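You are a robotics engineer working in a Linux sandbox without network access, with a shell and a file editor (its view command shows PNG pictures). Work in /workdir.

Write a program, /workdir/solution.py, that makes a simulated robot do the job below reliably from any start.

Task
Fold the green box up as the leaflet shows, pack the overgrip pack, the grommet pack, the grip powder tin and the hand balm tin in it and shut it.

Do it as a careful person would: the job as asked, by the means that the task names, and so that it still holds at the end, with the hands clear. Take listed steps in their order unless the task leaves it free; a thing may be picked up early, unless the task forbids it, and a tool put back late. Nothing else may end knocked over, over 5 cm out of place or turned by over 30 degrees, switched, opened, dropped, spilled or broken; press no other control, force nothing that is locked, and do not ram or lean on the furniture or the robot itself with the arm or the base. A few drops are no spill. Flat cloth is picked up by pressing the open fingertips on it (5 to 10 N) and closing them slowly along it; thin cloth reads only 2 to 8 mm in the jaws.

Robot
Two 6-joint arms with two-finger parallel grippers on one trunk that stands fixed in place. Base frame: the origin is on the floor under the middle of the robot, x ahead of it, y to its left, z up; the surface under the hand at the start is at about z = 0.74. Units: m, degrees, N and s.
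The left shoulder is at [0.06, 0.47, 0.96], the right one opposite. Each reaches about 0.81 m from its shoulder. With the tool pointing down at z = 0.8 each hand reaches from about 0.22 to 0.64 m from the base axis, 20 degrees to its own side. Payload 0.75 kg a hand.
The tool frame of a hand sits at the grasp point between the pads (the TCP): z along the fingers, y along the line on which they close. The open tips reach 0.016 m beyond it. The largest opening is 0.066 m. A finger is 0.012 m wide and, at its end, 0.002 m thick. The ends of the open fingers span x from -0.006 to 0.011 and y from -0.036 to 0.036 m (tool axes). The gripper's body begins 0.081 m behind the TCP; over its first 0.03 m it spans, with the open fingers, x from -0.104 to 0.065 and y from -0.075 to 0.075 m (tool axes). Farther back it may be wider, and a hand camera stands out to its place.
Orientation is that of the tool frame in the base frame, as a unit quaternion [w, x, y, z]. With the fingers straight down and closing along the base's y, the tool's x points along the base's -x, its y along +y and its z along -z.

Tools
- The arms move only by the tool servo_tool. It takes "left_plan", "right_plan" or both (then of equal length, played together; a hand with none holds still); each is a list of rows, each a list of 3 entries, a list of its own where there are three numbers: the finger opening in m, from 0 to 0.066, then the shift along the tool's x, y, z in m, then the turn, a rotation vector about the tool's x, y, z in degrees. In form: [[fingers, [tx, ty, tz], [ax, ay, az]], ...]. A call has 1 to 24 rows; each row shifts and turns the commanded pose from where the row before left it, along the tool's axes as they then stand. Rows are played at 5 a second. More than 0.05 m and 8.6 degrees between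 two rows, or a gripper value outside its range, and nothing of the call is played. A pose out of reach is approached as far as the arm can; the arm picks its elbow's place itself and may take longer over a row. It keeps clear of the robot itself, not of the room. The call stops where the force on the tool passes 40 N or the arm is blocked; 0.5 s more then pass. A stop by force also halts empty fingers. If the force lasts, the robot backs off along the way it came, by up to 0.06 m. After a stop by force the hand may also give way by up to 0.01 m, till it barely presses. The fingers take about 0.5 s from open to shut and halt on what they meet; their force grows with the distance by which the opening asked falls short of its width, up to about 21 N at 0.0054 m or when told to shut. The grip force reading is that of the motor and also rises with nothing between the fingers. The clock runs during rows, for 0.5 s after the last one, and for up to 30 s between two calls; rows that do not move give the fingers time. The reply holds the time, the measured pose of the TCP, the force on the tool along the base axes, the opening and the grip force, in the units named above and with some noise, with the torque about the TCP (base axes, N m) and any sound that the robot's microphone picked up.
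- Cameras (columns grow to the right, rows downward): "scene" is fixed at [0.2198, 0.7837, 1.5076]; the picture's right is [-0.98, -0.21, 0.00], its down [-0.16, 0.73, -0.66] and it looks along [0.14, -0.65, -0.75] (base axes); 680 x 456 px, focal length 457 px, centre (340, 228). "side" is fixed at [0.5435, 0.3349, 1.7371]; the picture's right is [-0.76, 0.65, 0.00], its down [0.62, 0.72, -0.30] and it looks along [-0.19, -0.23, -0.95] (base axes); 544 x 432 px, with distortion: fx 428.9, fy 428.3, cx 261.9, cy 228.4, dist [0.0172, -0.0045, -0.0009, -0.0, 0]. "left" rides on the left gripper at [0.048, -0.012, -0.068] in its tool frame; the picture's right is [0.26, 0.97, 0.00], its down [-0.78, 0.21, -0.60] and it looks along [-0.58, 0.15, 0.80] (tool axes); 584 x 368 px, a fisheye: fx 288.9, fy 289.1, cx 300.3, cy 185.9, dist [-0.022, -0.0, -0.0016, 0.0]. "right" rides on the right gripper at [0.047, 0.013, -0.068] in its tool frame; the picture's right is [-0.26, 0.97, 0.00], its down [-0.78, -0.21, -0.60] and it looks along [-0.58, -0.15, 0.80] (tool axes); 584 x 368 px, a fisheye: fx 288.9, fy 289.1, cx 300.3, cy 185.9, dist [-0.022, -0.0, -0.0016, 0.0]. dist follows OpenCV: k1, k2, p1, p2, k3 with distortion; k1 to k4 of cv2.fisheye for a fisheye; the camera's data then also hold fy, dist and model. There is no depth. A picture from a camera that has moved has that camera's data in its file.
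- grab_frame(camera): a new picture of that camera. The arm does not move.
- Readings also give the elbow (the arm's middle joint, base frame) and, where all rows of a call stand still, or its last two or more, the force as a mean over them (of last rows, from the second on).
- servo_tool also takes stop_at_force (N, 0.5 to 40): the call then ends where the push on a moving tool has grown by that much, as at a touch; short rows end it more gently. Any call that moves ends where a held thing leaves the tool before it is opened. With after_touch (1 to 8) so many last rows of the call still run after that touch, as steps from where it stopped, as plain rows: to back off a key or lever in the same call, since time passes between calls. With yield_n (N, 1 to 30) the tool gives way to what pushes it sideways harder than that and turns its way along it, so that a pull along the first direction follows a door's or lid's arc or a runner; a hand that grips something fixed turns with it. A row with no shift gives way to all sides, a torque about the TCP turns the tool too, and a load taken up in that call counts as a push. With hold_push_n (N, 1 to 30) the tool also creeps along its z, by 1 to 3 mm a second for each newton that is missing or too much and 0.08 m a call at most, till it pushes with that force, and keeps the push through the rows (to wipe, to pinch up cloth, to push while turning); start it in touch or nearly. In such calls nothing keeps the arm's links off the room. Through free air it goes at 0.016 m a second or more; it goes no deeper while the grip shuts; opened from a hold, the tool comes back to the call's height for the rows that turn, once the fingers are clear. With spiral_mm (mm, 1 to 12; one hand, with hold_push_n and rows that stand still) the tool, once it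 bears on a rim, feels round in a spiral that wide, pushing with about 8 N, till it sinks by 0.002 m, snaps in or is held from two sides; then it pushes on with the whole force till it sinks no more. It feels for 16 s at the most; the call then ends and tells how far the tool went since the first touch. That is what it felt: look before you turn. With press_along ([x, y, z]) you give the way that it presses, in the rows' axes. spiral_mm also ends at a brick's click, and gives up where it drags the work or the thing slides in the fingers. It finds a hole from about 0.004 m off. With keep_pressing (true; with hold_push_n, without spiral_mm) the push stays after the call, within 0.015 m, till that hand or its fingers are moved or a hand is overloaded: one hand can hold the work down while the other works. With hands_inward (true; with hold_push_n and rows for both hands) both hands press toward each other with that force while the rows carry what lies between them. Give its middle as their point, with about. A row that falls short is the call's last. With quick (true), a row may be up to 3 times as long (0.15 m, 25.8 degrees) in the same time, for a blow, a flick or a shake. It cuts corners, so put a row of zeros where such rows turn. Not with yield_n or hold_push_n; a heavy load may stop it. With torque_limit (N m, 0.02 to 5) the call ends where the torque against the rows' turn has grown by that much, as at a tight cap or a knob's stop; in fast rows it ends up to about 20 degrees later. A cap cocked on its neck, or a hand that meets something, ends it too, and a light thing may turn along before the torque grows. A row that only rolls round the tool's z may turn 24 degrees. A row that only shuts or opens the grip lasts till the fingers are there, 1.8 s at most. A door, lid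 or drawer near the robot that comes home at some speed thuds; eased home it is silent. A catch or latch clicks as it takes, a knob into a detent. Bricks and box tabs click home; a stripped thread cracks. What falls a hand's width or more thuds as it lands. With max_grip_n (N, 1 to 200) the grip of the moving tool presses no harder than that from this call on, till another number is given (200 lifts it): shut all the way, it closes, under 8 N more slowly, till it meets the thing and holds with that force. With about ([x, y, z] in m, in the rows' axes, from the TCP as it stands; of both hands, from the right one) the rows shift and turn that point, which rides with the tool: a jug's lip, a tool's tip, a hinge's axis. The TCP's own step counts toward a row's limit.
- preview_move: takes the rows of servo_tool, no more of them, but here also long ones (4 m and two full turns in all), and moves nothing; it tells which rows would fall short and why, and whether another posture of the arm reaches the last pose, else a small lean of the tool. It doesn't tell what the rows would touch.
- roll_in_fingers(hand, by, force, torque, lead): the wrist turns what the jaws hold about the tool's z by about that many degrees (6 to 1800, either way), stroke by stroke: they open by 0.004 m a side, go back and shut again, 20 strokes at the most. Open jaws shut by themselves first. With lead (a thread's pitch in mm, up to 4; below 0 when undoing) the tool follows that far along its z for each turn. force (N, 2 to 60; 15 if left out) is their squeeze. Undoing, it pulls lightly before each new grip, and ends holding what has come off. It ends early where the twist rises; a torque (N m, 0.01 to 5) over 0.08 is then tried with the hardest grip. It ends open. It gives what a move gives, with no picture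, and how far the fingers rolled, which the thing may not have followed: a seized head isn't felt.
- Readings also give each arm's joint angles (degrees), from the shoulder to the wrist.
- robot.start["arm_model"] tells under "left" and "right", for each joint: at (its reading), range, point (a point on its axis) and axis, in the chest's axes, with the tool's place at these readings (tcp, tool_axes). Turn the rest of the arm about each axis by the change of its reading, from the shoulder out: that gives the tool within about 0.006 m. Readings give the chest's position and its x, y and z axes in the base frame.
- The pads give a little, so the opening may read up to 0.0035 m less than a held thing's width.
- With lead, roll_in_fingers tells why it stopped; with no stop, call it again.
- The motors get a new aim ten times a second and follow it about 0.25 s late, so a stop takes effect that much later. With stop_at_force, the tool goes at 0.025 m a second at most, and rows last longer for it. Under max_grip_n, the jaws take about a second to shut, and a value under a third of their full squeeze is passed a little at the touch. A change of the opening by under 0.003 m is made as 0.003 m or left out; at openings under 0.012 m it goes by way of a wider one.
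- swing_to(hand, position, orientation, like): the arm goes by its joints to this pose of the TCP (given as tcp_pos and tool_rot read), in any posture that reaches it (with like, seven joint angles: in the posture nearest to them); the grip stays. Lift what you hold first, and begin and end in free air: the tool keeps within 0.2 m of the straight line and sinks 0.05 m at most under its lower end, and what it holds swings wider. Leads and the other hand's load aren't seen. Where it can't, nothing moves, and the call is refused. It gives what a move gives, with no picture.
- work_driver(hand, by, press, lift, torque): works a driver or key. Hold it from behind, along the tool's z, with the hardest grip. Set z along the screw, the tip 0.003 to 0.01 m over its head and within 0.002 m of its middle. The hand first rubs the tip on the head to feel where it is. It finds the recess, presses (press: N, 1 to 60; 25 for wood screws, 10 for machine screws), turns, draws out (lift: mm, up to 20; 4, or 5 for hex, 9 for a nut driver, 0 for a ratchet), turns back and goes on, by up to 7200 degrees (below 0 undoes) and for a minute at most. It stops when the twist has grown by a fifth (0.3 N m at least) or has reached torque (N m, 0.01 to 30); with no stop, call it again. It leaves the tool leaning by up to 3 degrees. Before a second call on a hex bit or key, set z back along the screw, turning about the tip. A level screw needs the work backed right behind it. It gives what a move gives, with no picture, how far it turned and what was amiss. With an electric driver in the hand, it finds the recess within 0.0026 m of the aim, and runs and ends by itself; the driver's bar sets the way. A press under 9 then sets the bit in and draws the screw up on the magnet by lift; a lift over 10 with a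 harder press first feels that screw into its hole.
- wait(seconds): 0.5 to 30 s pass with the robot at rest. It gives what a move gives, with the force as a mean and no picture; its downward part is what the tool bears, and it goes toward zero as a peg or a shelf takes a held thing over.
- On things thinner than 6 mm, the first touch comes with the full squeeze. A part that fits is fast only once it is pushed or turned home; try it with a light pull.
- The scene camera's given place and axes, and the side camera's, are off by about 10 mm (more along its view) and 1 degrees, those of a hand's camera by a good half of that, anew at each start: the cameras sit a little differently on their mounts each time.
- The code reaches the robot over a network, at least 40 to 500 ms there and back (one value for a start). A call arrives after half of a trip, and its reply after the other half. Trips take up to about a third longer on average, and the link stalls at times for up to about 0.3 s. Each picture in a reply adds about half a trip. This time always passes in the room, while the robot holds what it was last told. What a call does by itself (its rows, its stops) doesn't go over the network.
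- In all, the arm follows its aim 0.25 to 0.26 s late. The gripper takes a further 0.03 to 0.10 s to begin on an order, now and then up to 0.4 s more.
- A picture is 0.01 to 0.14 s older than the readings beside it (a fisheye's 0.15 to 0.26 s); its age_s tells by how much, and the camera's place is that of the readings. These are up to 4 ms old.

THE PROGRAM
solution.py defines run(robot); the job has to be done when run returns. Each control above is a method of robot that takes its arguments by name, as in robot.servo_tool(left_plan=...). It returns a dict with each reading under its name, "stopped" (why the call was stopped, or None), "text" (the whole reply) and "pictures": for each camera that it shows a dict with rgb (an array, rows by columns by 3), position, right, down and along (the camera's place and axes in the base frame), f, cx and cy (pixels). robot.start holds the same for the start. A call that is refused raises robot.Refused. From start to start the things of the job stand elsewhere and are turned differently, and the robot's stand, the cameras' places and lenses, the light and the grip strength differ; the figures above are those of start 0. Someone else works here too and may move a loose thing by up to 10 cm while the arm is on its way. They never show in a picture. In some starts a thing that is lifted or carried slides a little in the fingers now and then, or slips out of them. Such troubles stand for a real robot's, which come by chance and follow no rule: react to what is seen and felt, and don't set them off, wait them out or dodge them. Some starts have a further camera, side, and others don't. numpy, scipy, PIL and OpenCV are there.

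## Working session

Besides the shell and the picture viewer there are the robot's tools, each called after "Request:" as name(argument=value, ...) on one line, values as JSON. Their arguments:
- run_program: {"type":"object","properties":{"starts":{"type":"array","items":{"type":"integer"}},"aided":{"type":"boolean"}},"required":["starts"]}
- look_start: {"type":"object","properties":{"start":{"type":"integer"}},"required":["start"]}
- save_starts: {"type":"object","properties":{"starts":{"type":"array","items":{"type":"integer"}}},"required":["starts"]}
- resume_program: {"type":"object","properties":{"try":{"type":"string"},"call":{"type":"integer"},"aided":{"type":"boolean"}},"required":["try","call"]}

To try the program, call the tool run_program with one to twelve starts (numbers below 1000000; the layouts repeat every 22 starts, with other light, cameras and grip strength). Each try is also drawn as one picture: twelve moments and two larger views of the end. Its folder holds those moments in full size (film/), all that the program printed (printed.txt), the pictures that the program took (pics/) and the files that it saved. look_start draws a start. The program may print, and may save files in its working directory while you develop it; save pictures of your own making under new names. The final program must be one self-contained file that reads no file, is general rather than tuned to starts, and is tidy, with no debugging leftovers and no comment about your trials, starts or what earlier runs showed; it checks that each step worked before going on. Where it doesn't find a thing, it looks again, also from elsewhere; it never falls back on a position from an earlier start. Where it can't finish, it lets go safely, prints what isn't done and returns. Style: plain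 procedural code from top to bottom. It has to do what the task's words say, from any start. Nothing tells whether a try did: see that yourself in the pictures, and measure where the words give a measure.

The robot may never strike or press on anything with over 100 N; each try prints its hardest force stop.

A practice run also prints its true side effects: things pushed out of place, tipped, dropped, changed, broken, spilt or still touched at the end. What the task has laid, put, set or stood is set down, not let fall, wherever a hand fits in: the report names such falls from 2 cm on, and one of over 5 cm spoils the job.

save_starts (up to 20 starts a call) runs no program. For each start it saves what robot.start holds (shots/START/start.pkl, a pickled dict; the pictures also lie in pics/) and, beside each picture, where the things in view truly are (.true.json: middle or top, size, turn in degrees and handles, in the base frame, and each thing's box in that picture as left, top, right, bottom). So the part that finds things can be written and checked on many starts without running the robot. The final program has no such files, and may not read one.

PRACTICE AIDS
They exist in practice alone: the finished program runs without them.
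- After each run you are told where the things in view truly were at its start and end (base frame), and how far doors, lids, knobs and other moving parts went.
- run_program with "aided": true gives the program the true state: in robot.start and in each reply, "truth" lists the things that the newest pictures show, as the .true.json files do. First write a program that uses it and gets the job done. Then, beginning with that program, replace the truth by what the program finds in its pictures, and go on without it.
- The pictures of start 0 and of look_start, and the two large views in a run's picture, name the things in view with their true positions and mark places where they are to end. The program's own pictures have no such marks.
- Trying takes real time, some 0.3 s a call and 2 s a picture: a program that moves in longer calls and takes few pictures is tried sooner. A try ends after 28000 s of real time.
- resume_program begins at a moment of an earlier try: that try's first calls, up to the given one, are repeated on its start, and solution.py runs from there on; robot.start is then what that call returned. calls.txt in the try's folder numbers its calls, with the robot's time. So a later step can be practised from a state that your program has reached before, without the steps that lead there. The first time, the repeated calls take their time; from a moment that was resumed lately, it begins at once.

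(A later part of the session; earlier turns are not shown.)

```bash
cd /workdir && cat src/g_lock.py
```

```text
# ---------------------------------------------------------------- the front wall

def on_panel(panel, x, reach, *angles, off=3.5):
    """Place, in the box's axes, of a point on a panel's outside when the creases that lead to it stand so."""
    state, name = S["x"].copy(), panel
    for value in angles[::-1]:
        state[INDEX[name]], name = value, PANELS[name][0]
    origin, axes = panel_frames(state)[panel]
    crease = PANELS[panel][1][1]
    return in_box(origin + axes @ [x, crease + reach * np.sign(crease), -off] / 1000)


def prod(point, push=(0, 0, 0), gap=0, aside=-10):
    """The aim of the right hand that reaches in from the front, one finger above the other."""
    span = np.linalg.norm((at(*point) - SHOULDER["right"])[:2])
    pitch = np.interp(span, (0.5, 0.6, 0.66, 0.74), (27, 36, 44, 57))
    return finger(point, attitude(bearing("right", at(*point)) + aside, pitch, 0, -90), -1, gap, push)


def stand_by():
    """Hold the right hand ready before the box, out of the left one's way."""
    fly("right", (np.array([0.33, -0.17, TABLE + 0.13]), attitude(65, 20), OPEN, 0 * Z), 110)


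def raise_front():
    """Pin the floor, and plough the front wall up with the right hand until the inner wall lies level.

    If the inner wall is bent over already, one finger pushes the front wall and the other comes down on top.
    """
    def plough(wall, inner, reach, force):
        push = force * np.array([0, sin(wall + inner), cos(wall + inner)])
        return prod(on_panel("inner wall", -56, reach, wall, 9, inner), push)

    rest, before = angle("front wall"), (-56, -195, 12)
    start = [(0, 5, 36, 0), (0, 50, 8, 2)]
    if rest > 25:
        inner, reach = (0, -9) if slope("inner wall") > 75 else (max(50, slope("inner wall")), 13)
        before = on_panel("inner wall", -56, reach, rest, 9, inner) - 24 * Y
        start = [(rest, inner, reach, 0), (rest, inner, reach, 5 if inner else 2)]
    _, inner, reach, force = start[-1]
    rise = [(wall, inner, reach, force + 1) for wall in np.linspace(rest + 10, 85, 6)] + [(91, inner, reach + 2, 4)]
    over = [plough(91, inner + 2, 19, 4), plough(91, inner + 10, 25, 4), plough(91, max(75, inner + 12), 25, 6)]
    if not inner:
        rise, over = rise[:-1], [prod((-56, -85, 52), 3 * Y, 48), prod((-56, -83, 20), Y - 6 * Z, 48)]
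    land("left", finger((0, 25, 3.5), tool(0, -20), 0, 0, -22 * Z))
    fly("right", prod(before), 70)
    for aims, step, seconds in (([plough(*stage) for stage in start + rise], 0.006, 6), (over, 0.003, 2)):
        move("right", *aims, step=step, free=False)
        pause(seconds)
        tell('roof', 'right')
    lift_off("left", 95)


def roller(y, z, gap, force=0):
    """The left hand's aim astride the front wall, with its inner fingertip at a place."""
    return finger((52, y, z), tool(-5, 0), 1, gap, -force * Z)


def roll_inner():
    """Roll the inner wall down with the left hand and pinch it to the front wall, at its foot if need be."""
    def rolling(dip):
        return roller(40 * cos(dip) - 70, 57 - 40 * sin(dip), 40 * cos(dip) + 9, 4 * cos(dip))

    move("left", roller(-45, 98, 66))
    move("left", roller(-45, 62, 66), roller(-45, 49, 62, 5), roller(-42, 43, 41, 5), step=0.004, free=False)
    tell('both', 'left'); shot('both', (180, 10, .3))
    lift_off("right", 35)
    for gap in (35, 30, 35):
        if S["left"]["opening"] > 0.014:
            arc = [rolling(dip) for dip in range(36, 83, 9)]
            move("left", *arc, roller(-71, 17, 0), roller(-73, 17, 0), step=0.003, free=False)
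            tell('rolled', 'left'); shot('both', (180, 10, .3))
        if S["left"]["opening"] > 0.014:
            move("left", roller(gap - 79, 17, gap), roller(gap - 79, 13, gap), step=0.004, free=False)
            down = roller(-51, 12, 27), roller(-64, 6, 8), roller(-71, 5, 0), roller(-73, 5, 0)
            move("left", *down, step=0.003, free=False)
            tell('pinched', 'left')
    if not 0.0065 < S["left"]["opening"] < 0.014:
        raise Setback("the inner wall is not down")
    S["x"][:2] = at(0, in_box(tip_pose("left")[0])[1] + 73, 0)[:2]
    move("left", roller(-73, in_box(S["left"]["aim"][0])[2], 0), free=False)


def grip(hand, gap):
    move(hand, *[(None, None, gap / 1000)] * 3, free=False)


def tow_front(least):
    """Draw the box by its front wall towards the right hand."""
    grip("left", 0)
    stand_by()
    drag("left", clear_of_board(0.37, least, 92))


def press_tabs():
    """Press on the wall's fold while the left hand draws the tabs over their slots and lets them sink."""
    fly("right", prod((-50, -61, 80)), 100)
    move("right", prod((-50, -61, 64)), step=0.008)
    grip("left", 9.5)
    for force, gap in ((19, 0), (25, 0), (30, 9.5), (33, 11), (36, 9.5), (38, 12)):
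        move("right", *[prod((-50, -61, 56), (0, force / 5, -force))] * 4, step=0.002, free=False)
        if gap and S["clicks"] < 2:
            grip("left", 0)
            grip("left", gap)
        tell(f'press {force}', 'right', 'left')
        if S["clicks"] >= 2:
            break
    move("right", raised(S["right"]["aim"], 6), raised(S["right"]["aim"], 24), step=0.004, free=False)
    move("right", prod((-56, -110, 105)))


def lock_front():
    S["clicks"] = 0
    for _ in range(5):
        if angle("front wall") < 20:
            fold("inner wall", 39, home=FOR_FRONT)
        for sx in FLANK:
            square_side(sx, 82)
        tow(*FOR_FRONT)
        save('inner')
        with attempt("left", "right", wider=0.05):
            if angle("front wall") < 80:
                raise_front()
            roll_inner()
            for _ in range(3):
                if S["clicks"] < 2:
                    tow_front(0.2)
                    with attempt("right"):
                        press_tabs()
            tow_front(0.11)
            move("left", roller(-45, 14, 56), roller(-45, 14, 56), roller(-45, 75, 56), step=0.015)
        stand_by()
        if S["clicks"] >= 2:
            for crease, value in LOCKED.items():
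                forget(INDEX[crease], 0.3, value)
            look(over=(0, 0))
            return
        look("front wall", "inner wall", "left side", "right side", over=(0, -60))
    raise RuntimeError("the front wall does not lock")
```

```bash
cd /workdir && cmp solution.py bak/final_2.py && echo same && cat src/b_arm.py src/e_util.py
```

```text
same
# ---------------------------------------------------------------- the arms

SHOULDER = {"left": np.array([0.06, 0.47, 0.96]), "right": np.array([0.06, -0.47, 0.96])}
UPPER, FORE, WRIST, CRANK = 0.3058, 0.300, 0.1997, 11.22
TIP = np.array([0.004, 0.0, 0.0153])          # middle of the shut fingers' end, tool axes
STICK = np.array([0.17, 0.28, 0.42, 0.1, 0.155, 0.165])    # degrees a joint trails by friction
RUB = np.array([0.0, 0.092, 0.0, 0.0, 0.0, 0.0])           # and more, per N m of weight
SAG = np.array([0.0, 0.16, 0.089, 0.67, 0.36, 0.0])        # degrees per N m of weight
GIVE = np.array([0.37, 0.24, 0.19, 0.5, 0.43, 1.5])         # degrees per N m of push


class Setback(RuntimeError):
    """A step went wrong in a way that another attempt may mend."""


def joint_frames(q):
    """Elbow and wrist (from the shoulder), the joints' axes, and the tool's axes."""
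    waist = turn(Z * q[0])
    fore = waist @ turn(Y * (q[1] + q[2]))
    roll = fore @ turn(Z * q[3])
    R = roll @ turn(Y * q[4]) @ turn(Z * q[5])
    elbow = waist @ [sin(q[1] + CRANK), 0, cos(q[1] + CRANK)] * UPPER
    axes = np.array([Z, waist[:, 1], waist[:, 1], fore[:, 2], roll[:, 1], R[:, 2]])
    return elbow, elbow + fore[:, 2] * FORE, axes, R


def forward(hand, q):
    _, wrist, _, R = joint_frames(q)
    return SHOULDER[hand] + wrist + R[:, 2] * WRIST, R


def inverse(hand, p, R):
    """Joint angles for a tool pose; beyond reach the elbow's angle runs out of its range."""
    wrist = p - WRIST * R[:, 2] - SHOULDER[hand]
    span = np.linalg.norm(wrist)
    d = min(span, UPPER + FORE - 1e-4)
    heading, slope = atan(wrist[1], wrist[0]), atan(np.hypot(*wrist[:2]), wrist[2])
    a = np.degrees(np.arccos((UPPER ** 2 + d * d - FORE ** 2) / (2 * UPPER * d)))
    b = np.degrees(np.arccos((FORE ** 2 + d * d - UPPER ** 2) / (2 * FORE * d)))
    W = (turn(Z * heading) @ turn(Y * (slope + b))).T @ R
    return np.array([heading, slope - a - CRANK, a + b + CRANK - 1000 * (span - d),
                     atan(W[1, 2], W[0, 2]), atan(np.hypot(*W[:2, 2]), W[2, 2]), atan(W[2, 1], -W[2, 0])])


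def jacobian(q):
    """Tool shift (m) and turn (degrees) for one degree of each joint."""
    elbow, wrist, axes, R = joint_frames(q)
    levers = wrist + R[:, 2] * WRIST - np.array([0 * Z, 0 * Z, elbow, wrist, wrist, wrist])
    return np.vstack([np.radians(np.cross(axes, levers).T), axes.T])


def weight_on(q):
    """Rough torque of the arm's own weight on each joint."""
    elbow, wrist, axes, R = joint_frames(q)
    hand = 0.85 * R @ [-0.01, 0, 0.085]
    fore = hand + 1.27 * (wrist - elbow)
    whole = fore + 2.13 * elbow
    return (np.cross([whole, whole, fore, hand, hand, hand], -9.81 * Z) * axes).sum(1)


def true_pose(hand, q, x=None):
    """Where the tool really is at these joint readings, by the calibration."""
    c = (S["x"] if x is None else x)[PART[hand]]
    p, R = forward(hand, q + c[:6] + c[6:12] * weight_on(q))
    stand = turn(c[15:18])
    return SHOULDER[hand] + stand @ (p - SHOULDER[hand]) + c[12:15], stand @ R


def joints_for(hand, p, R):
    """The joint readings at which the tool really is at this pose."""
    c = S["x"][PART[hand]]
    stand = turn(c[15:18])
    q = inverse(hand, SHOULDER[hand] + stand.T @ (p - c[12:15] - SHOULDER[hand]), stand.T @ R)
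    return q - c[:6] - c[6:12] * weight_on(q)


def room(hand, aim):
    """Degrees by which an aim stays inside the comfortable range of the joints."""
    tip, axes, _, push = aim
    q = joints_for(hand, tip - axes @ TIP, axes)
    q = q + GIVE * np.degrees(jacobian(q)[:3].T @ push)
    return min(68 - q[1], q[2] - 23, 170 - q[2], q[4] - 8, 121 - q[4], 110 - abs(q[3]), 168 - abs(q[5]))


def take_readings(reply):
    S["reply"] = reply
    S["clicks"] = S.get("clicks", 0) + "".join(re.findall(r"heard:.*", reply["text"])).count("click")
    for hand, side in zip(HANDS, (-1, 1)):
        q = np.delete(reply[hand + "_joint angles"], 2) * np.array([side, 1, 1, side, 1, side])
        J = jacobian(q)[:3] * 400
        miss = (reply[hand + "_tcp_pos"] - forward(hand, q)[0]) * 400
        S[hand]["q"] = q + np.linalg.solve(J.T @ J + np.eye(6), J.T @ miss)
        S[hand]["opening"] = reply[hand + "_opening"]


def tip_pose(hand):
    """Measured place of the fingers' end, and the tool's axes."""
    p, R = true_pose(hand, S[hand]["q"])
    return p + R @ TIP, R


def restart_command(hand, rise, doubt):
    """Take the measured pose, raised a little, as the commanded one."""
    arm = S[hand]
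    p, R = forward(hand, arm["q"])
    arm["command"] = (p + rise * Z, R)
    arm["doubt"] = np.diag([doubt] * 3 + [100 * doubt] * 3) ** 2
    arm["aim"] = (*tip_pose(hand), arm["aim"][2] if "aim" in arm else OPEN, np.zeros(3))
    arm["aim_q"] = arm["q"]
    arm["lead"] = np.zeros(6)


def trim_command(hand):
    """Learn from a free move where the commanded pose really stands."""
    arm = S[hand]
    J = jacobian(arm["q"])
    noise = J @ np.diag([0.05, 0.08, 0.08, 0.1, 0.1, 0.1]) ** 2 @ J.T + np.diag([7e-4] * 3 + [0.2] * 3) ** 2
    doubt = arm["doubt"] + np.diag([2e-4] * 3 + [0.02] * 3) ** 2
    (p, R), (p0, R0) = forward(hand, arm["q"]), forward(hand, arm["aim_q"])
    miss = np.r_[p - p0, turn_of(R @ R0.T)]
    noise *= max(1.0, miss @ np.linalg.solve(doubt + noise, miss) / 12)
    gain = doubt @ np.linalg.inv(doubt + noise)
    shift = gain @ miss
    arm["doubt"] = doubt - gain @ doubt
    arm["command"] = (arm["command"][0] + shift[:3], turn(shift[3:]) @ arm["command"][1])


def settle(hand):
    """Swing an arm to just above where it is, after which its command is known exactly."""
    p, axes = forward(hand, S[hand]["q"])
    p, spin = p + 0.012 * Z, turn_of(axes)
    half = np.linalg.norm(spin) / 2
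    quaternion = [cos(half), *unit(spin) * sin(half)]
    with suppress(S["robot"].Refused):
        take_readings(S["robot"].swing_to(hand=hand, position=p.tolist(), orientation=quaternion))
        restart_command(hand, 0.0, 0.0005)
        S[hand]["command"] = (p, turn(spin))


def between(a, b, t):
    """The aim (tip, axes, opening, push) a part t of the way from a to b."""
    return (a[0] + t * (b[0] - a[0]), a[1] @ turn(t * turn_of(a[1].T @ b[1])),
            a[2] + t * (b[2] - a[2]), a[3] + t * (b[3] - a[3]))


def row_for(hand, aim):
    """The servo row that takes the hand to an aim, ahead of friction, sag and the wanted push."""
    arm = S[hand]
    tip, axes, opening, push = aim
    q = joints_for(hand, tip - axes @ TIP, axes)
    torque = np.degrees(jacobian(q)[:3].T @ push)
    growth = np.degrees(jacobian(q)[:3].T @ (push - arm["aim"][3]))
    arm["lead"] = np.clip(arm["lead"] + (q - arm["aim_q"] + 0.2 * GIVE * growth) / 0.08, -1, 1)
    weight = weight_on(q) + [0, 1.2, 0, 0, 0, 0]
    friction = STICK + RUB * np.maximum(0, weight - 0.8 * torque)
    p, R = forward(hand, q + friction * arm["lead"] - SAG * weight + GIVE * torque)
    p0, R0 = arm["command"]
    shift, spin = R0.T @ (p - p0), turn_of(R0.T @ R)
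    shift /= max(1.0, np.linalg.norm(shift) / 0.049)
    spin /= max(1.0, np.linalg.norm(spin) / 8.5)
    arm["doubt"] = arm["doubt"] + np.linalg.norm(shift) * np.diag([0.004] * 3 + [0.3] * 3) ** 2
    arm.update(command=(p0 + R0 @ shift, R0 @ turn(spin)), aim=aim, aim_q=q)
    return [float(np.clip(opening, 0, OPEN)), shift.tolist(), spin.tolist()]


def play(tracks, free=True, **options):
    """Take the hands through their aims, one a row."""
    for hand, track in tracks.items():
        if min(room(hand, aim) for aim in track) < min(0, room(hand, S[hand]["aim"])) - 3:
            tell_reach(hand, track)
            raise Setback(f"the {hand} hand does not reach")
    first, count = 0, max(map(len, tracks.values()))
    while first < count:
        rows = range(first, min(count, first + 24))
        plans = {hand + "_plan": [row_for(hand, track[min(i, len(track) - 1)]) for i in rows]
                 for hand, track in tracks.items()}
        take_readings(S["robot"].servo_tool(**plans, **options))
        shortfalls = re.findall(r"short by ([\d.]+) m and ([\d.]+)", S["reply"]["text"])
        short = max((float(way) + float(degrees) / 500 for way, degrees in shortfalls), default=0)
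        stopped = S["reply"]["stopped"] or "a pose is out of reach" * (short > 0.012)
        for hand in tracks:
            S[hand]["doubt"] = S[hand]["doubt"] + np.diag([short] * 3 + [500 * short] * 3) ** 2
        first += 24
        if "out of reach" in S["reply"]["text"]: say('REACH', re.findall("out of reach.*", S["reply"]["text"]))
        if stopped:
            parted = re.search(r"row (\d+).*held thing", stopped)
            for hand in tracks:
                restart_command(hand, 0.006 if parted else 0.0, 0.006)
            tell('STOP')
            if not parted:
                raise Setback(stopped)
            first = rows[0] + int(parted[1])
        if any(S[hand]["opening"] < S[hand].get("load", 0) - 0.008 for hand in tracks):
            raise Setback("the load has slipped out")
    if free:
        for hand in tracks:
            trim_command(hand)


def track_through(hand, aims, step):
    """Rows' aims along straight lines through the given ones; what an aim leaves out stays."""
    last, track = S[hand]["aim"], []
    for aim in aims:
        aim = tuple(old if new is None else np.asarray(new, float)
                    for old, new in zip(last, (*aim, None, None, None)))
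        count = int(max(np.linalg.norm(aim[0] - last[0]) / step,
                        np.linalg.norm(turn_of(last[1].T @ aim[1])) / 7)) + 1
        track += [between(last, aim, (i + 1) / count) for i in range(count)]
        last = aim
    return track


def move(hand, *aims, step=0.025, free=True, **options):
    """Move one hand through aims: (tip, axes, opening, push)."""
    track = track_through(hand, aims, step)
    play({hand: track + track[-1:]}, free, **options)


# ---------------------------------------------------------------- basic moves

def attitude(heading, pitch=0.0, roll=0.0, twist=0.0):
    """Tool axes: pointing down, then pitched towards a heading and rolled (fingertips to its left)."""
    return turn(Z * heading) @ turn(X * roll) @ turn(-Y * pitch) @ turn(Z * twist) @ DOWN


def bearing(hand, point):
    return atan(*(point - SHOULDER[hand])[1::-1])


def tool(lean_x, lean_y, twist=0.0):
    """Tool axes on the box: fingertips leaning towards its x and y, closing along its y but for the twist."""
    return box_axes() @ turn(X * lean_y) @ turn(-Y * lean_x) @ turn(Z * twist) @ DOWN


def finger(point, axes, side, gap, push=(0, 0, 0)):
    """The aim that puts the inner edge of one fingertip (0: the middle between both) at a point of the box."""
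    return at(*point) - side * axes[:, 1] * gap / 2000, axes, gap / 1000, box_axes() @ push


def easiest(hand, aims_for, choices, spare=2):
    """The first of the choices whose aims the hand reaches with ease, else the best."""
    return max(choices, key=lambda choice: min(spare, *[room(hand, aim) for aim in aims_for(choice)]))


def hover(hand, point, pitch=0.0, roll=0.0, twist=0.0):
    """The open hand's aim at a point, or as near to it and its tilt as the arm reaches with ease."""
    heading, span = bearing(hand, point), np.linalg.norm((point - SHOULDER[hand])[:2])
    shifts = sorted((s for s in np.arange(-0.3, 0.3, 0.02) if span + s > 0.22), key=abs)

    def aim_at(choice):
        share, shift = choice
        axes = attitude(heading, share * pitch, share * roll, twist)
        return point + shift * turn(Z * heading)[:, 0], axes, OPEN, 0 * Z

    choices = [(share, shift) for share in (1, 0.6, 0) for shift in shifts]
    return aim_at(easiest(hand, lambda choice: [aim_at(choice)], choices, 5))


def raised(aim, height, opening=None):
    return aim[0] + Z * height / 1000, aim[1], aim[2] if opening is None else opening / 1000, np.zeros(3)


def fly(hand, aim, height):
    """Rise to a height in mm over the table, cross to above the aim and come down to it."""
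    here = S[hand]["aim"]
    up, over = (raised(a, max(0, height - in_box(a[0])[2])) for a in (here, aim))
    midway = sum(joints_for(hand, a[0] - a[1] @ TIP, a[1]) for a in (up, over)) / 2
    move(hand, up, ((up[0] + over[0]) / 2, true_pose(hand, midway)[1]), over, step=0.035)
    if over[0][2] > aim[0][2]:
        move(hand, raised(aim, 0), step=0.02)


def pause(seconds):
    take_readings(S["robot"].wait(seconds=seconds))


def check_arrival(hand, what):
    if np.linalg.norm(tip_pose(hand)[0] - S[hand]["aim"][0]) > 0.014:
        raise Setback(f"{what} is caught")


def lift_off(hand, height=40):
    move(hand, raised(S[hand]["aim"], 3), raised(S[hand]["aim"], height), step=0.015)


def clear(hand):
    """Take a hand up and out of the other one's way."""
    place = np.array([0.36, 0.4 if hand == "left" else -0.3, TABLE + 0.2])
    fly(hand, hover(hand, place), 110)


def recover(hand, wider=0.016):
    """After a setback: let go, draw the hand back and up, and find its command again."""
    S[hand]["load"] = 0
    tip, axes = tip_pose(hand)
    loose = (tip + 0.004 * Z, axes, min(OPEN, S[hand]["opening"] + wider), 0 * Z)
    for aims in ([loose] * 3, [(tip - 0.03 * axes[:, 2],)], [(tip - 0.05 * axes[:, 2] + 0.04 * Z,)]):
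        with suppress(Setback):
            move(hand, *aims, step=0.008, free=False, max_grip_n=200)
    settle(hand)


@contextmanager
def attempt(*hands, wider=0.016):
    """Let a step fail without ending the job."""
    try:
        yield
    except Setback as e:
        tell(f'SETBACK {e}')
        for hand in hands:
            recover(hand, wider)


# ---------------------------------------------------------------- looking

def pictures(hand):
    return [picture(name) for name in (*S["fixed"], hand)]


def glance(hand, creases, least=0.55):
    """Find the box anew from where the hand is; tell whether the pictures bear the result out."""
    pics, before, results = pictures(hand), (S["x"], S["P"]), []
    for spread, turns in ((0, 0), (0.05, 21), (0.18, 60)):
        S["x"], S["P"] = map(np.copy, before)
        if spread:
            search_box(pics, spread, turns)
        locate(pics, creases)
        results.append((agreement(pics), S["x"], S["P"]))
        if agreement(pics) > 0.78:
            break
    share, S["x"], S["P"] = max(results + [(least, *before)], key=lambda result: result[0])
    tell_look(results, pics)
    return share > least


def look(*creases, over):
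    """Find the box and the named creases' angles, with the left hand over a place on it."""
    x, y = over
    for point, least in ((at(x, y, 110), 0.7), (at(x / 2, y / 2, 190), 0.66), (at(x / 2 - 60, y / 2, 250), 0.55)):
        fly("left", hover("left", point, 0, 0, S["x"][2] - bearing("left", point)), 100)
        if glance("left", creases, least):
            return
        creases = [name for name in CREASES if name in creases or angle(name) > 10 and not locked(name)]
    raise RuntimeError("the box is not to be found")


def search_table(name):
    """Look for a loose thing all over the table, from one place after another."""
    for x, y, twist, least in ((0.29, -0.23, 0, 0.7), (0.34, -0.36, 70, 0.7), (0.36, -0.22, 50, 0.65),
                               (0.33, -0.06, 0, 0.6), (0.36, -0.12, -130, 0.55), (0.3, -0.4, 0, 0.5)):
        fly("right", hover("right", np.array([x, y, TABLE + 0.2]), -18 * (not twist), 0, twist), 110)
        S[name], clearness = spot(name, pictures("right"), np.array([0.45, -0.1, TABLE + 0.005]), 0.33)
        if clearness > (0.45 if name == "board" else least):
            return
    raise RuntimeError(f"the {name} is not to be found")


def find_blank():
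    """Find the fingers in the hands' pictures, and the flat blank in all."""
    pics = [tagged(pic, name) for name, pic in S["robot"].start["pictures"].items()]
    for pic in pics:
        if pic["name"] in HANDS:
            fit([pic], finger_edges, (40, 25, 12, 6, 3, 3))
    before = S["x"], S["P"]
    for x, y in ((0.38, 0.3), (0.3, 0.2), (0.45, 0.2)):
        S["x"], S["P"] = map(np.copy, before)
        search_box(pics, 0.24, 75)
        for pic in sorted(pics, key=lambda pic: pic["name"] in HANDS):
            fit([pic], box_edges, (25, 15, 8, 4, 3))
        if agreement(pics) > 0.75:
            return
        clear("right")
        fly("left", hover("left", np.array([x, y, TABLE + 0.28])), 0)
        pics = pictures("left")
    raise RuntimeError("the box is not to be found")


def calibrate(hand):
    """Learn an arm's true geometry by looking at the blank from several sides."""
    way = 1 if hand == "left" else -1
    for x, y, z, pitch, roll, twist in ((0, 110, 110, -5, 0, -70), (-30, 100, 80, 25, 10, -30), (-30, 80, 90, 0, 0, 70),
                                        (-20, 120, 80, 35, -10, 50), (0, 100, 70, 5, 0, 0)):
        fly(hand, hover(hand, at(x, way * y, z), pitch + 5 * (way < 0), way * roll, way * twist), 0)
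        pics = [picture("scene"), picture(hand)]
        fit(pics[1:], finger_edges, (4, 3))
        before = S["x"].copy(), S["P"].copy()
        fit(pics, box_edges, (25, 12, 6, 3, 3))
        tell_look([], pics)
        if agreement(pics) < 0.6:
            S["x"], S["P"] = before
            glance(hand, ())
```

```bash
cd /workdir && cat src/c_box.py src/d_see.py
```

```text
# ---------------------------------------------------------------- the box

# The flat blank in mm: x across it, y from the front wall to the lid, the floor's middle at 0.
# A panel: its parent, a point on its crease, the crease's axis, and its outline (anticlockwise).
def both_sides(half):
    return half + [(-x, y) for x, y in half[::-1]]


def mirrored(outline, sx, sy):
    return [(sx * x, sy * y) for x, y in outline[::sx * sy]]


SIDE = [(86.5, -73.3), (139.7, -73.3), (139.7, 73.3), (86.5, 73.3)]
EAR = [(137.8, 73.3), (137.8, 113), (128.3, 133.2), (89.5, 133.2), (89.5, 73.3)]
WING = [(82.5, 135.7), (94, 139.6), (104.4, 148.6), (112.9, 159.4), (120.3, 171.8), (127.2, 186),
        (127.2, 249), (82.5, 266.2)]
PANELS = {
    "floor": (None, (0, 0), Z, both_sides([(86.5, -76.5), (86.5, 76.5)])),
    "front wall": ("floor", (0, -76.5), -X, both_sides([(86, -129.5), (86, -76.5)])),
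    "wall top": ("front wall", (0, -129.5), -X, both_sides([(83.7, -136.3), (83.7, -129.5)])),
    "inner wall": ("wall top", (0, -136.3), -X, both_sides([(81, -188.3), (83.7, -136.3)])),
    "back wall": ("floor", (0, 76.5), X, both_sides([(86, 76.5), (86, 129.4)])),
    "lid": ("back wall", (0, 129.4), X, both_sides([(82.5, 129.4), (82.5, 272.5)])),
    "lid flap": ("lid", (0, 272.5), X, both_sides([(77.4, 272.5), (65.7, 317.6)])),
}
for flank, sx in (("left", -1), ("right", 1)):
    PANELS[flank + " side"] = ("floor", (86.5 * sx, 0), -sx * Y, mirrored(SIDE, sx, 1))
    PANELS[flank + " front ear"] = (flank + " side", (0, -73.3), -X, mirrored(EAR, sx, -1))
    PANELS[flank + " back ear"] = (flank + " side", (0, 73.3), X, mirrored(EAR, sx, 1))
    PANELS[flank + " lid wing"] = ("lid", (82.5 * sx, 0), -sx * Y, mirrored(WING, sx, 1))
CREASES = list(PANELS)[1:]
CARD = 0.003
FLANK = {-1: "left", 1: "right"}
LOCKED = {"front wall": 90, "wall top": 79, "inner wall": 100, "left side": 89, "right side": 89,
          "left front ear": 90, "right front ear": 90}
SHUT = {"back wall": 88, "lid": 94, "lid flap": 85, "left lid wing": 92, "right lid wing": 92,
        "left back ear": 90, "right back ear": 90}

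# The loose things' sizes and the goods' places in the box, in mm; the hue, its spread and the least saturation.
SIZE = {"overgrip pack": (56, 40, 21), "grommet pack": (47, 35, 20), "grip powder tin": (44, 44, 20),
        "hand balm tin": (40, 40, 20), "board": (150, 240, 8)}
SLOT = {"overgrip pack": (-30, 31), "grommet pack": (30, 29), "grip powder tin": (30, -26), "hand balm tin": (-30, -26)}
TINT = {"overgrip pack": (262, 36, 0.3), "grommet pack": (208, 17, 0.4), "grip powder tin": (54, 13, 0.75)}

# The estimate S["x"], with covariance S["P"]: the box's x, y and heading, its creases' angles, for
# each arm its joints' offsets and give, its stand and its camera's mount, and the fixed cameras.
PART = {"box": slice(0, 3), "creases": slice(3, 17), "left": slice(17, 41), "right": slice(41, 65),
        "scene": slice(65, 71), "side": slice(71, 77), "jitter": slice(77, 83)}
INDEX = {name: 3 + i for i, name in enumerate(CREASES)}
ARM_DOUBT = ([1.5] * 6 + [1e-4, 0.04, 0.08, 0.3, 0.3, 1e-4] + [0.004] * 3 + [0.4] * 3
             + [0.005] * 3 + [0.4] * 3)
CAMERA_DOUBT = [0.012] * 3 + [1.0] * 3
JITTER = [0.0005] * 3 + [0.1] * 3


def box_axes():
    return turn(Z * S["x"][2])


def at(x, y, z):
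    """Base-frame place of a point given in mm in the box's axes, z from the table."""
    return np.r_[S["x"][:2], TABLE] + box_axes() @ [x, y, z] / 1000


def in_box(point):
    return (np.asarray(point) - at(0, 0, 0)) @ box_axes() * 1000


def angle(crease):
    return S["x"][INDEX[crease]]


def locked(crease):
    return crease in LOCKED and angle("wall top") > 60


def panel_frames(x):
    """For each panel the (origin, axes) that take points of the flat blank to the base frame."""
    frames = {"floor": (np.array([x[0], x[1], TABLE + CARD / 2]), turn(Z * x[2]))}
    for name in CREASES:
        parent, point, axis, _ = PANELS[name]
        origin, R = frames[parent]
        pivot = np.r_[point, 0] / 1000
        folded = R @ turn(axis * x[INDEX[name]])
        frames[name] = (origin + R @ pivot - folded @ pivot, folded)
    return frames


def loosen(index, doubt):
    """Admit that parts of the estimate may have changed a little."""
    index = np.arange(len(S["x"]))[index]
    S["P"][index, index] += np.square(doubt)


def forget(index, doubt, value=None):
    """Begin anew with parts of the estimate."""
    S["P"][index], S["P"][:, index] = 0, 0
    loosen(index, doubt)
    if value is not None:
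        S["x"][index] = value


# ---------------------------------------------------------------- seeing

def rim_points():
    """Points along the panels' edges: panel's number, place in the flat blank, outward way, whether cut."""
    rims = []
    for number, (name, (_, _, _, outline)) in enumerate(PANELS.items()):
        corners = np.array(outline, float)
        for a, b in zip(corners, np.roll(corners, -1, 0)):
            length = np.linalg.norm(b - a)
            out = np.array([b[1] - a[1], a[0] - b[0]]) / length
            for t in np.linspace(3 / length, 1 - 3 / length, int(length / 4)):
                p = a + t * (b - a)
                if name == "inner wall" and out[1] < -0.9 and 28 < abs(p[0]) < 68:
                    if not 34 < abs(p[0]) < 62:
                        continue
                    p = p + 3 * out
                beyond = tuple(p + 0.5 * out)
                cut = all(cv2.pointPolygonTest(np.float32(o), beyond, False) < 0 for _, _, _, o in PANELS.values())
                rims.append((number, np.r_[p, 0] / 1000, np.r_[out, 0], cut))
    return [np.array(column) for column in zip(*rims)]


RIM_PANEL, RIM_AT, RIM_OUT, RIM_CUT = rim_points()


def mount(hand, x):
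    """The hand camera's place and axes in the tool frame."""
    p, R = S[hand]["mount"]
    c = x[PART[hand]]
    return p + c[18:21], turn(c[21:24]) @ R


def camera_pose(pic, x=None):
    x = S["x"] if x is None else x
    name = pic["name"]
    if name in HANDS:
        (p, R), (mp, mR) = true_pose(name, pic["q"][name], x), mount(name, x)
        p, R, c = p + R @ mp, R @ mR, x[PART["jitter"]]
    else:
        (p, R), c = given_pose(pic), x[PART[name]]
    return p + c[:3], turn(c[3:]) @ R


def tagged(pic, name):
    return dict(pic, name=name, rgb=np.float32(pic["rgb"]), q={hand: S[hand]["q"] for hand in HANDS},
                opening={hand: S[hand]["opening"] for hand in HANDS})


def picture(name):
    if name in HANDS:
        take_readings(S["robot"].wait(seconds=0.5))
    return tagged(S["robot"].grab_frame(camera=name)["pictures"][name], name)


def greenness(rgb):
    return (rgb[..., 1] - np.maximum(rgb[..., 0], rgb[..., 2] * 0.95)) / (rgb[..., 1] + rgb[..., 0] + 10.0)


def cross_cuts(pic, pose, points, along, out, reach, slack=0.0007):
    """Colours across edges, every half step from inside out, and the steps to a metre's shift of the point.

    A step is a pixel, or close by the slack in metres.
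    """
    uv = project(pic, pose, points)
    slopes = np.stack([project(pic, pose, points + 1e-5 * e) - uv for e in np.eye(3)], -1) / 1e-5
    normal = unit(np.einsum("nij,nj->ni", slopes, along))[:, ::-1] * [1, -1]
    normal *= np.where(np.einsum("ni,nij,nj->n", normal, slopes, out) < 0, -1, 1)[:, None]
    pull = np.einsum("ni,nij->nj", normal, slopes)
    step = np.maximum(1, slack * np.linalg.norm(pull, axis=1, keepdims=True))
    steps = np.arange(-reach - 5, reach + 5.1, 0.5)
    return sample(pic["rgb"], uv[:, None] + (normal * step)[:, None] * steps[:, None]), pull / step


def strongest(rise, allowed, least):
    """Offset, in steps, of the best allowed peak in each cut, and whether there is one."""
    middle = rise.shape[1] // 2
    offsets = (np.arange(rise.shape[1]) - middle) / 2
    before, after = np.roll(rise, 1, 1), np.roll(rise, -1, 1)
    peaks = allowed & (rise >= before) & (rise >= after) & (rise > least) & (abs(offsets) <= offsets[-1] - 5)
    best = (np.arange(len(rise)), (rise * peaks / (1 + 2 * (offsets / offsets[-1]) ** 2)).argmax(1))
    fine = 0.25 * (before - after)[best] / ((before - 2 * rise + after)[best] - 1e-9)
    return offsets[best[1]] + fine, peaks[best]


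def finger_edges(pic, x, reach):
    """Misses between the fingers' modelled and seen outlines, and their slopes by the estimate."""
    hand = pic["name"]
    half = pic["opening"][hand] * 500
    lines = []
    for side in (-1, 1):
        for start, way, lengths, out in (
                ((-0.8, half - 0.1, 15.3), (-0.365, 0.101, -1), np.arange(2, 56, 3), -X),
                ((8.8, half + 2.4, 15.3), (0.201, 0.428, -1), np.arange(3, 46, 3), X),
                ((-0.8, half - 0.1, 15.3), (1, 0, 0), np.arange(2, 8.1, 1.5), Z)):
            start, way = np.array(start) * [1, side, 1], np.array(way) * [1, side, 1]
            lines += [((start + s * way) / 1000, way, out) for s in lengths]
    points, along, out = map(np.array, zip(*lines))
    pose = mount(hand, x)
    colours, pull = cross_cuts(pic, pose, points, along, out, reach, 0)
    light = colours[..., 1]
    allowed = (np.roll(light, 8, 1) < 80) & (np.roll(light, -8, 1) > 65)
    miss, found = strongest(gaussian_filter1d(light, 1.5, axis=1, order=1), allowed, 3)
    H = np.zeros((len(points), len(x)))
    H[:, PART[hand]][:, 18:] = -np.c_[pull, np.radians(np.cross(points - pose[0], pull))]
    return miss[found], H[found]


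def camera_slopes(pic, x):
    """Shift and turn of the camera for a change in each part of the estimate."""
    p, R = camera_pose(pic, x)
    slopes = np.zeros((6, len(x)))
    for i in np.r_[PART[pic["name"]], PART["jitter"]]:
        p1, R1 = camera_pose(pic, x + 1e-4 * (np.arange(len(x)) == i))
        slopes[:, i] = np.r_[p1 - p, turn_of(R1 @ R.T)] / 1e-4
    return slopes


def first_hit(frames, eye, points):
    """How far along the way from the eye to each rim point, as a part of it, another panel is met."""
    nearest = np.full(len(points), np.inf)
    for number, (name, (_, _, _, outline)) in enumerate(PANELS.items()):
        origin, axes = frames[name]
        start, way = (eye - origin) @ axes, (points - eye) @ axes
        t = -start[2] / (way[:, 2] + 1e-12)
        corners = np.array(outline) / 1000
        outward = (np.roll(corners, -1, 0) - corners)[:, ::-1] * [1, -1]
        inside = ((start[:2] + t[:, None] * way[:, :2]) @ outward.T < (corners * outward).sum(1)).all(1)
        nearest = np.where(inside & (t > 0) & (RIM_PANEL != number), np.minimum(nearest, t), nearest)
    return nearest


def flutes(pic, pose, points, along, across, reach):
    """How strongly the cut flutes of the card's edge show along cuts across it."""
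    reds = np.array([cross_cuts(pic, pose, points + along * shift, along, across, reach)[0][..., 0]
                     for shift in np.linspace(-0.004, 0.004, 7)])
    ups, downs = (np.maximum(0, way * np.diff(reds, axis=0)).sum(0) for way in (1, -1))
    return gaussian_filter1d(np.minimum(ups, downs) / (reds.mean(0) + 30), 4, axis=1)


def find_rims(pic, x, reach):
    """The card's modelled edges: which should show, which do (as flutes, or as the green's end), and how far off."""
    pose, frames = camera_pose(pic, x), panel_frames(x)
    origins, axes = (np.array([frames[name][i] for name in PANELS])[RIM_PANEL] for i in (0, 1))
    points = origins + np.einsum("nij,nj->ni", axes, RIM_AT)
    out = np.einsum("nij,nj->ni", axes, RIM_OUT)
    sight, pixel = unit(pose[0] - points), np.linalg.norm(pose[0] - points, axis=1) / pic["f"]
    facing, edge_on = (axes[:, :, 2] * sight).sum(1), (out * sight).sum(1)
    face = axes[:, :, 2] * np.sign(facing)[:, None]
    along, across = np.cross(out, face), unit(out * abs(facing)[:, None] - face * edge_on[:, None])
    fluted = RIM_CUT & (abs(RIM_OUT[:, 0]) > 0.75) & (CARD * edge_on > 3 * pixel)
    points = points + np.where(RIM_CUT[:, None], face * ~fluted[:, None], across) * CARD / 2
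    clear = np.isinf(first_hit(frames, pose[0], points + across * (CARD + 1.5 * pixel)[:, None]))
    shown = (fluted | clear & (abs(facing) > 0.15)) & (first_hit(frames, pose[0], points) > 1)
    colours, pull = cross_cuts(pic, pose, points, along, across, reach)
    green, red = greenness(colours), colours[..., 0]
    allowed = (np.roll(green, 7, 1) > 0.07) & (np.roll(green, -5, 1) < 0.03) & (np.roll(red, -5, 1) > 75)
    miss, found = strongest(gaussian_filter1d(red - colours[..., 1], 1.5, axis=1, order=1), allowed, 0.8)
    if fluted.any():
        texture = flutes(pic, pose, points[fluted], along[fluted], across[fluted], reach)
        miss[fluted], found[fluted] = strongest(texture, True, 0.25)
    shown &= ((green > 0.07) | (red > 75))[:, 2 * reach + 4:2 * reach + 17].all(1) | found
    return shown, shown & found, miss, points, pull


def box_edges(pic, x, reach):
    """Misses between the card's modelled and seen edges, and their slopes by the estimate."""
    shown, found, miss, points, pull = find_rims(pic, x, reach)
    frames = panel_frames(x)
    H = -np.c_[pull, np.radians(np.cross(points - camera_pose(pic, x)[0], pull))] @ pic["slopes"]
    H[:, :2] = pull[:, :2]
    for number, name in enumerate(PANELS):
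        on = RIM_PANEL == number
        while name:
            parent, point, axis, _ = PANELS[name]
            origin, R = frames[name]
            motion = np.cross(R @ axis, points[on] - origin - R @ np.r_[point, 0] / 1000)
            H[on, INDEX.get(name, 2)] = np.radians((motion * pull[on]).sum(1))
            name = parent
    known = ~H[:, np.diag(S["P"]) > 400].any(1)
    pic["agreement"] = (found & known & (abs(miss) < 2)).sum(), (shown & known).sum()
    return miss[found & known], H[found & known]


def fit(pics, edges, reaches):
    """Correct the estimate so that modelled edges fall on seen ones."""
    forget(PART["jitter"], JITTER, 0)
    for pic in pics:
        pic["slopes"] = camera_slopes(pic, S["x"])
    root = np.linalg.cholesky(S["P"])
    u = np.zeros(len(root))
    for reach in reaches:
        miss, H = map(np.concatenate, zip(*[edges(pic, S["x"] + root @ u, reach) for pic in pics]))
        H = H @ root
        wanted = miss + H @ u
        for width in (reach, reach / 2, reach / 4, reach / 5, reach / 5):
            weight = 1 / (1 + ((wanted - H @ u) / width) ** 2) / max(1, reach / 5) ** 2
            knowledge = np.eye(len(u)) + H.T @ (H * weight[:, None])
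            u = np.linalg.solve(knowledge, H.T @ (weight * wanted))
    S["x"] = S["x"] + root @ u
    S["P"] = root @ np.linalg.solve(knowledge, root.T)


def agreement(pics):
    """The share of the card's edges that the last fit found where they should be."""
    found, shown = np.sum([pic["agreement"] for pic in pics], 0)
    return found / (shown + 15)


def search_box(pics, spread, turns):
    """Put the box, in its present shape, where it covers the most green and the least bare table."""
    frames = panel_frames(np.r_[0, 0, 0, S["x"][3:]])
    spots = np.array([frames[name][0] + frames[name][1] @ [x, y, 0] / 1000
                      for name, (_, _, _, outline) in PANELS.items()
                      for x in range(-128, 129, 32) for y in range(-176, 305, 32)
                      if cv2.pointPolygonTest(np.float32(outline), (x, y), False) > 0])
    steps = np.arange(-spread, spread, 0.008)
    places = np.stack(np.meshgrid(S["x"][0] + steps, S["x"][1] + steps, [0]), -1).reshape(-1, 1, 3)
    headings = S["x"][2] + np.arange(-turns, turns + 1, 3)
    scores = np.zeros((len(headings), len(places)))
    for pic in pics:
        green = greenness(pic["rgb"])
        votes = np.float32(green > 0.07) - ((green < 0.03) & (pic["rgb"][..., 0] > 90))
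        for score, heading in zip(scores, headings):
            score += sample(votes, project(pic, camera_pose(pic), places + spots @ turn(Z * heading).T)).sum(1)
    i, j = np.unravel_index(scores.argmax(), scores.shape)
    forget(PART["box"], [0.02, 0.02, 5], [*places[j, 0, :2], headings[i]])


def support(pics, angles, rims=True):
    """How well the pictures bear out the chosen edges when some creases stand at other angles."""
    x = S["x"].copy()
    x[[INDEX[crease] for crease in angles]] = list(angles.values())
    return sum(((found / (1 + (miss / 3) ** 2) - 0.35 * shown) * rims) @ np.linalg.norm(pull, axis=1) / 1000
               for shown, found, miss, _, pull in (find_rims(pic, x, 6) for pic in pics))


def search_creases(creases, pics):
    """Set creases to the angles at which the cut edges of their panels, and of flat ones on them, show best."""
    def range_of(crease):
        least = -15 if "ear" in crease or len(creases) > 1 else max(-15, min(angle(crease), 90) - 40)
        return np.arange(least, 106, 2.5 * len(creases))

    def score(angles):
        change = sum(abs(a - angle(crease)) for crease, a in zip(creases, angles))
        return support(pics, dict(zip(creases, angles)), own) - 0.03 * change

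    panels = [name in creases or parent in creases and angle(name) < 5 for name, (parent, *_) in PANELS.items()]
    own = RIM_CUT & np.array(panels)[RIM_PANEL]
    forget([INDEX[crease] for crease in creases], 4, max(product(*map(range_of, creases)), key=score))


def locate(pics, creases=()):
    """Fit the box to fixed cameras' pictures and, last, a hand's; the creases named may be at any angle."""
    for crease in creases:
        forget(INDEX[crease], 30)
    for views, reaches in ((pics[:-1], (16, 10, 6, 3)), (pics, (12, 6, 4))):
        forget(PART["box"], [0.01, 0.01, 3])
        fit(views, box_edges, reaches)
    loosen(PART["creases"], [0 if locked(name) else min(1.5, 0.03 * abs(angle(name))) for name in CREASES])
    for crease in creases:
        search_creases([crease] + ["inner wall"] * (crease == "front wall"), pics)
    for views, reaches in ((pics, (5, 3)), (pics[-1:], (5, 3))):
        loosen(PART["box"], [0.001, 0.001, 0.1])
        fit(views, box_edges, reaches)


def likeness(name, rgb):
    """How much each pixel looks like a thing's colour."""
    logs = np.log(rgb + 10)
    if name == "board":
        redness = logs[..., 0] - logs[..., 1]
        return 4 * redness.clip(0, None) * (logs[..., 1] - logs[..., 2] > 0.5 * redness)
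    if name not in TINT:
        return (2 * logs.min(-1) - logs.max(-1)).clip(4, None)
    hue, saturation, value = cv2.split(cv2.cvtColor(rgb, cv2.COLOR_RGB2HSV))
    middle, spread, least = TINT[name]
    depth = saturation / np.where(rgb[..., 1] > 235, 0.55 * least, least)
    return np.float32((2 * depth - 1).clip(0, 1) * (abs(hue - middle) < spread) * (value > 30))


def outline_of(name, size):
    """Points round a thing's foot and round its top, and the outward way at each."""
    length, width, height = np.array(size) / 1000
    if length == width:
        out = np.array([turn(Z * a)[:, 0] for a in range(0, 360, 18)])
        return out * length / 2, out * length / 2 + height * Z, out
    out = np.repeat([X, Y, -X, -Y], 5, 0)
    rim = out + np.cross(Z, out) * np.tile(np.linspace(-0.8, 0.8, 5), 4)[:, None]
    middle, half = (rim * [length, width, 0] + height * Z) / 2, height * Z / 2
    if "tin" in name:
        half, out = half * np.sqrt(1 - rim[:, :1] ** 2), out * [3, 1, 1]
    return middle - half, middle + half, out


def match_outline(name, size, views, place, spread):
    """Search round a place for a thing that stands so: its foot's middle, its heading, and how clearly it shows."""
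    low, high, out = outline_of(name, size)
    heading, turns = 0, 90 * (size[0] != size[1])
    for step in (0.008, 0.003, 0.001):
        shifts = np.arange(-spread, spread + 1e-6, step)
        places = place + np.stack(np.meshgrid(shifts, shifts, [0]), -1).reshape(-1, 1, 3)
        stride = atan(step * 2000, max(size[:2]))
        headings = heading + np.linspace(-turns, turns, int(2 * turns / stride) + 1)
        scores = np.zeros((len(views), len(headings), len(places)))
        for (pic, pose, image), rows in zip(views, scores):
            for row, h in zip(rows, headings):
                R = turn(Z * h)
                foot, top, way = places + low @ R.T, places + high @ R.T, out @ R.T * (0.0008 + step / 2)
                skyline = np.where(((pose[0] - foot) * way).sum(-1, keepdims=True) > 0, foot, top)
                inner, outer = (sample(image, project(pic, pose, p)) for p in (top - way, skyline + way))
                if size != SIZE[name]:
                    inner = np.minimum(inner, sample(image, project(pic, pose, skyline - way)))
                row += np.tanh(2 * (inner - outer)).mean(1)
        scores = scores.max(0)
        i, j = np.unravel_index(scores.argmax(), scores.shape)
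        place, heading, spread, turns = places[j, 0], headings[i], 1.5 * step, min(turns, 2 * stride)
    weights = np.exp(40 * scores) / np.exp(40 * scores).sum()
    return weights.sum(0) @ places[:, 0], weights.sum(1) @ headings, scores.max()


def spot(name, pics, place, spread):
    """Search round a place for a thing, flat or else on an edge: its place, heading and size, and its clearness."""
    views = [(pic, camera_pose(pic), likeness(name, pic["rgb"])) for pic in pics]
    length, width, height = SIZE[name]
    *pose, clearness = match_outline(name, SIZE[name], views, place, spread)
    results = [((*pose, SIZE[name]), clearness)]
    if name in SLOT and clearness < 0.75:
        for size in {(length, height, width), (width, height, length)}:
            *pose, clearness = match_outline(name, size, views, place, spread)
            results.append(((*pose, size), clearness - 0.05))
    return max(results, key=lambda result: result[1])


def begin(robot):
    S.clear()
    S.update(robot=robot, left={}, right={}, x=np.r_[0.4, 0.15, np.zeros(81)])
    S["P"] = np.diag([0.03, 0.03, 5] + [0.05] * 14 + ARM_DOUBT * 2 + CAMERA_DOUBT * 2 + JITTER) ** 2
    S["fixed"] = [name for name in ("scene", "side") if name in robot.start["pictures"]]
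    take_readings(robot.start)
    for hand in HANDS:
        (p, R), (cp, cR) = forward(hand, S[hand]["q"]), given_pose(robot.start["pictures"][hand])
        S[hand]["mount"] = (R.T @ (cp - p), R.T @ cR)
        restart_command(hand, 0.008, 0.008)
```

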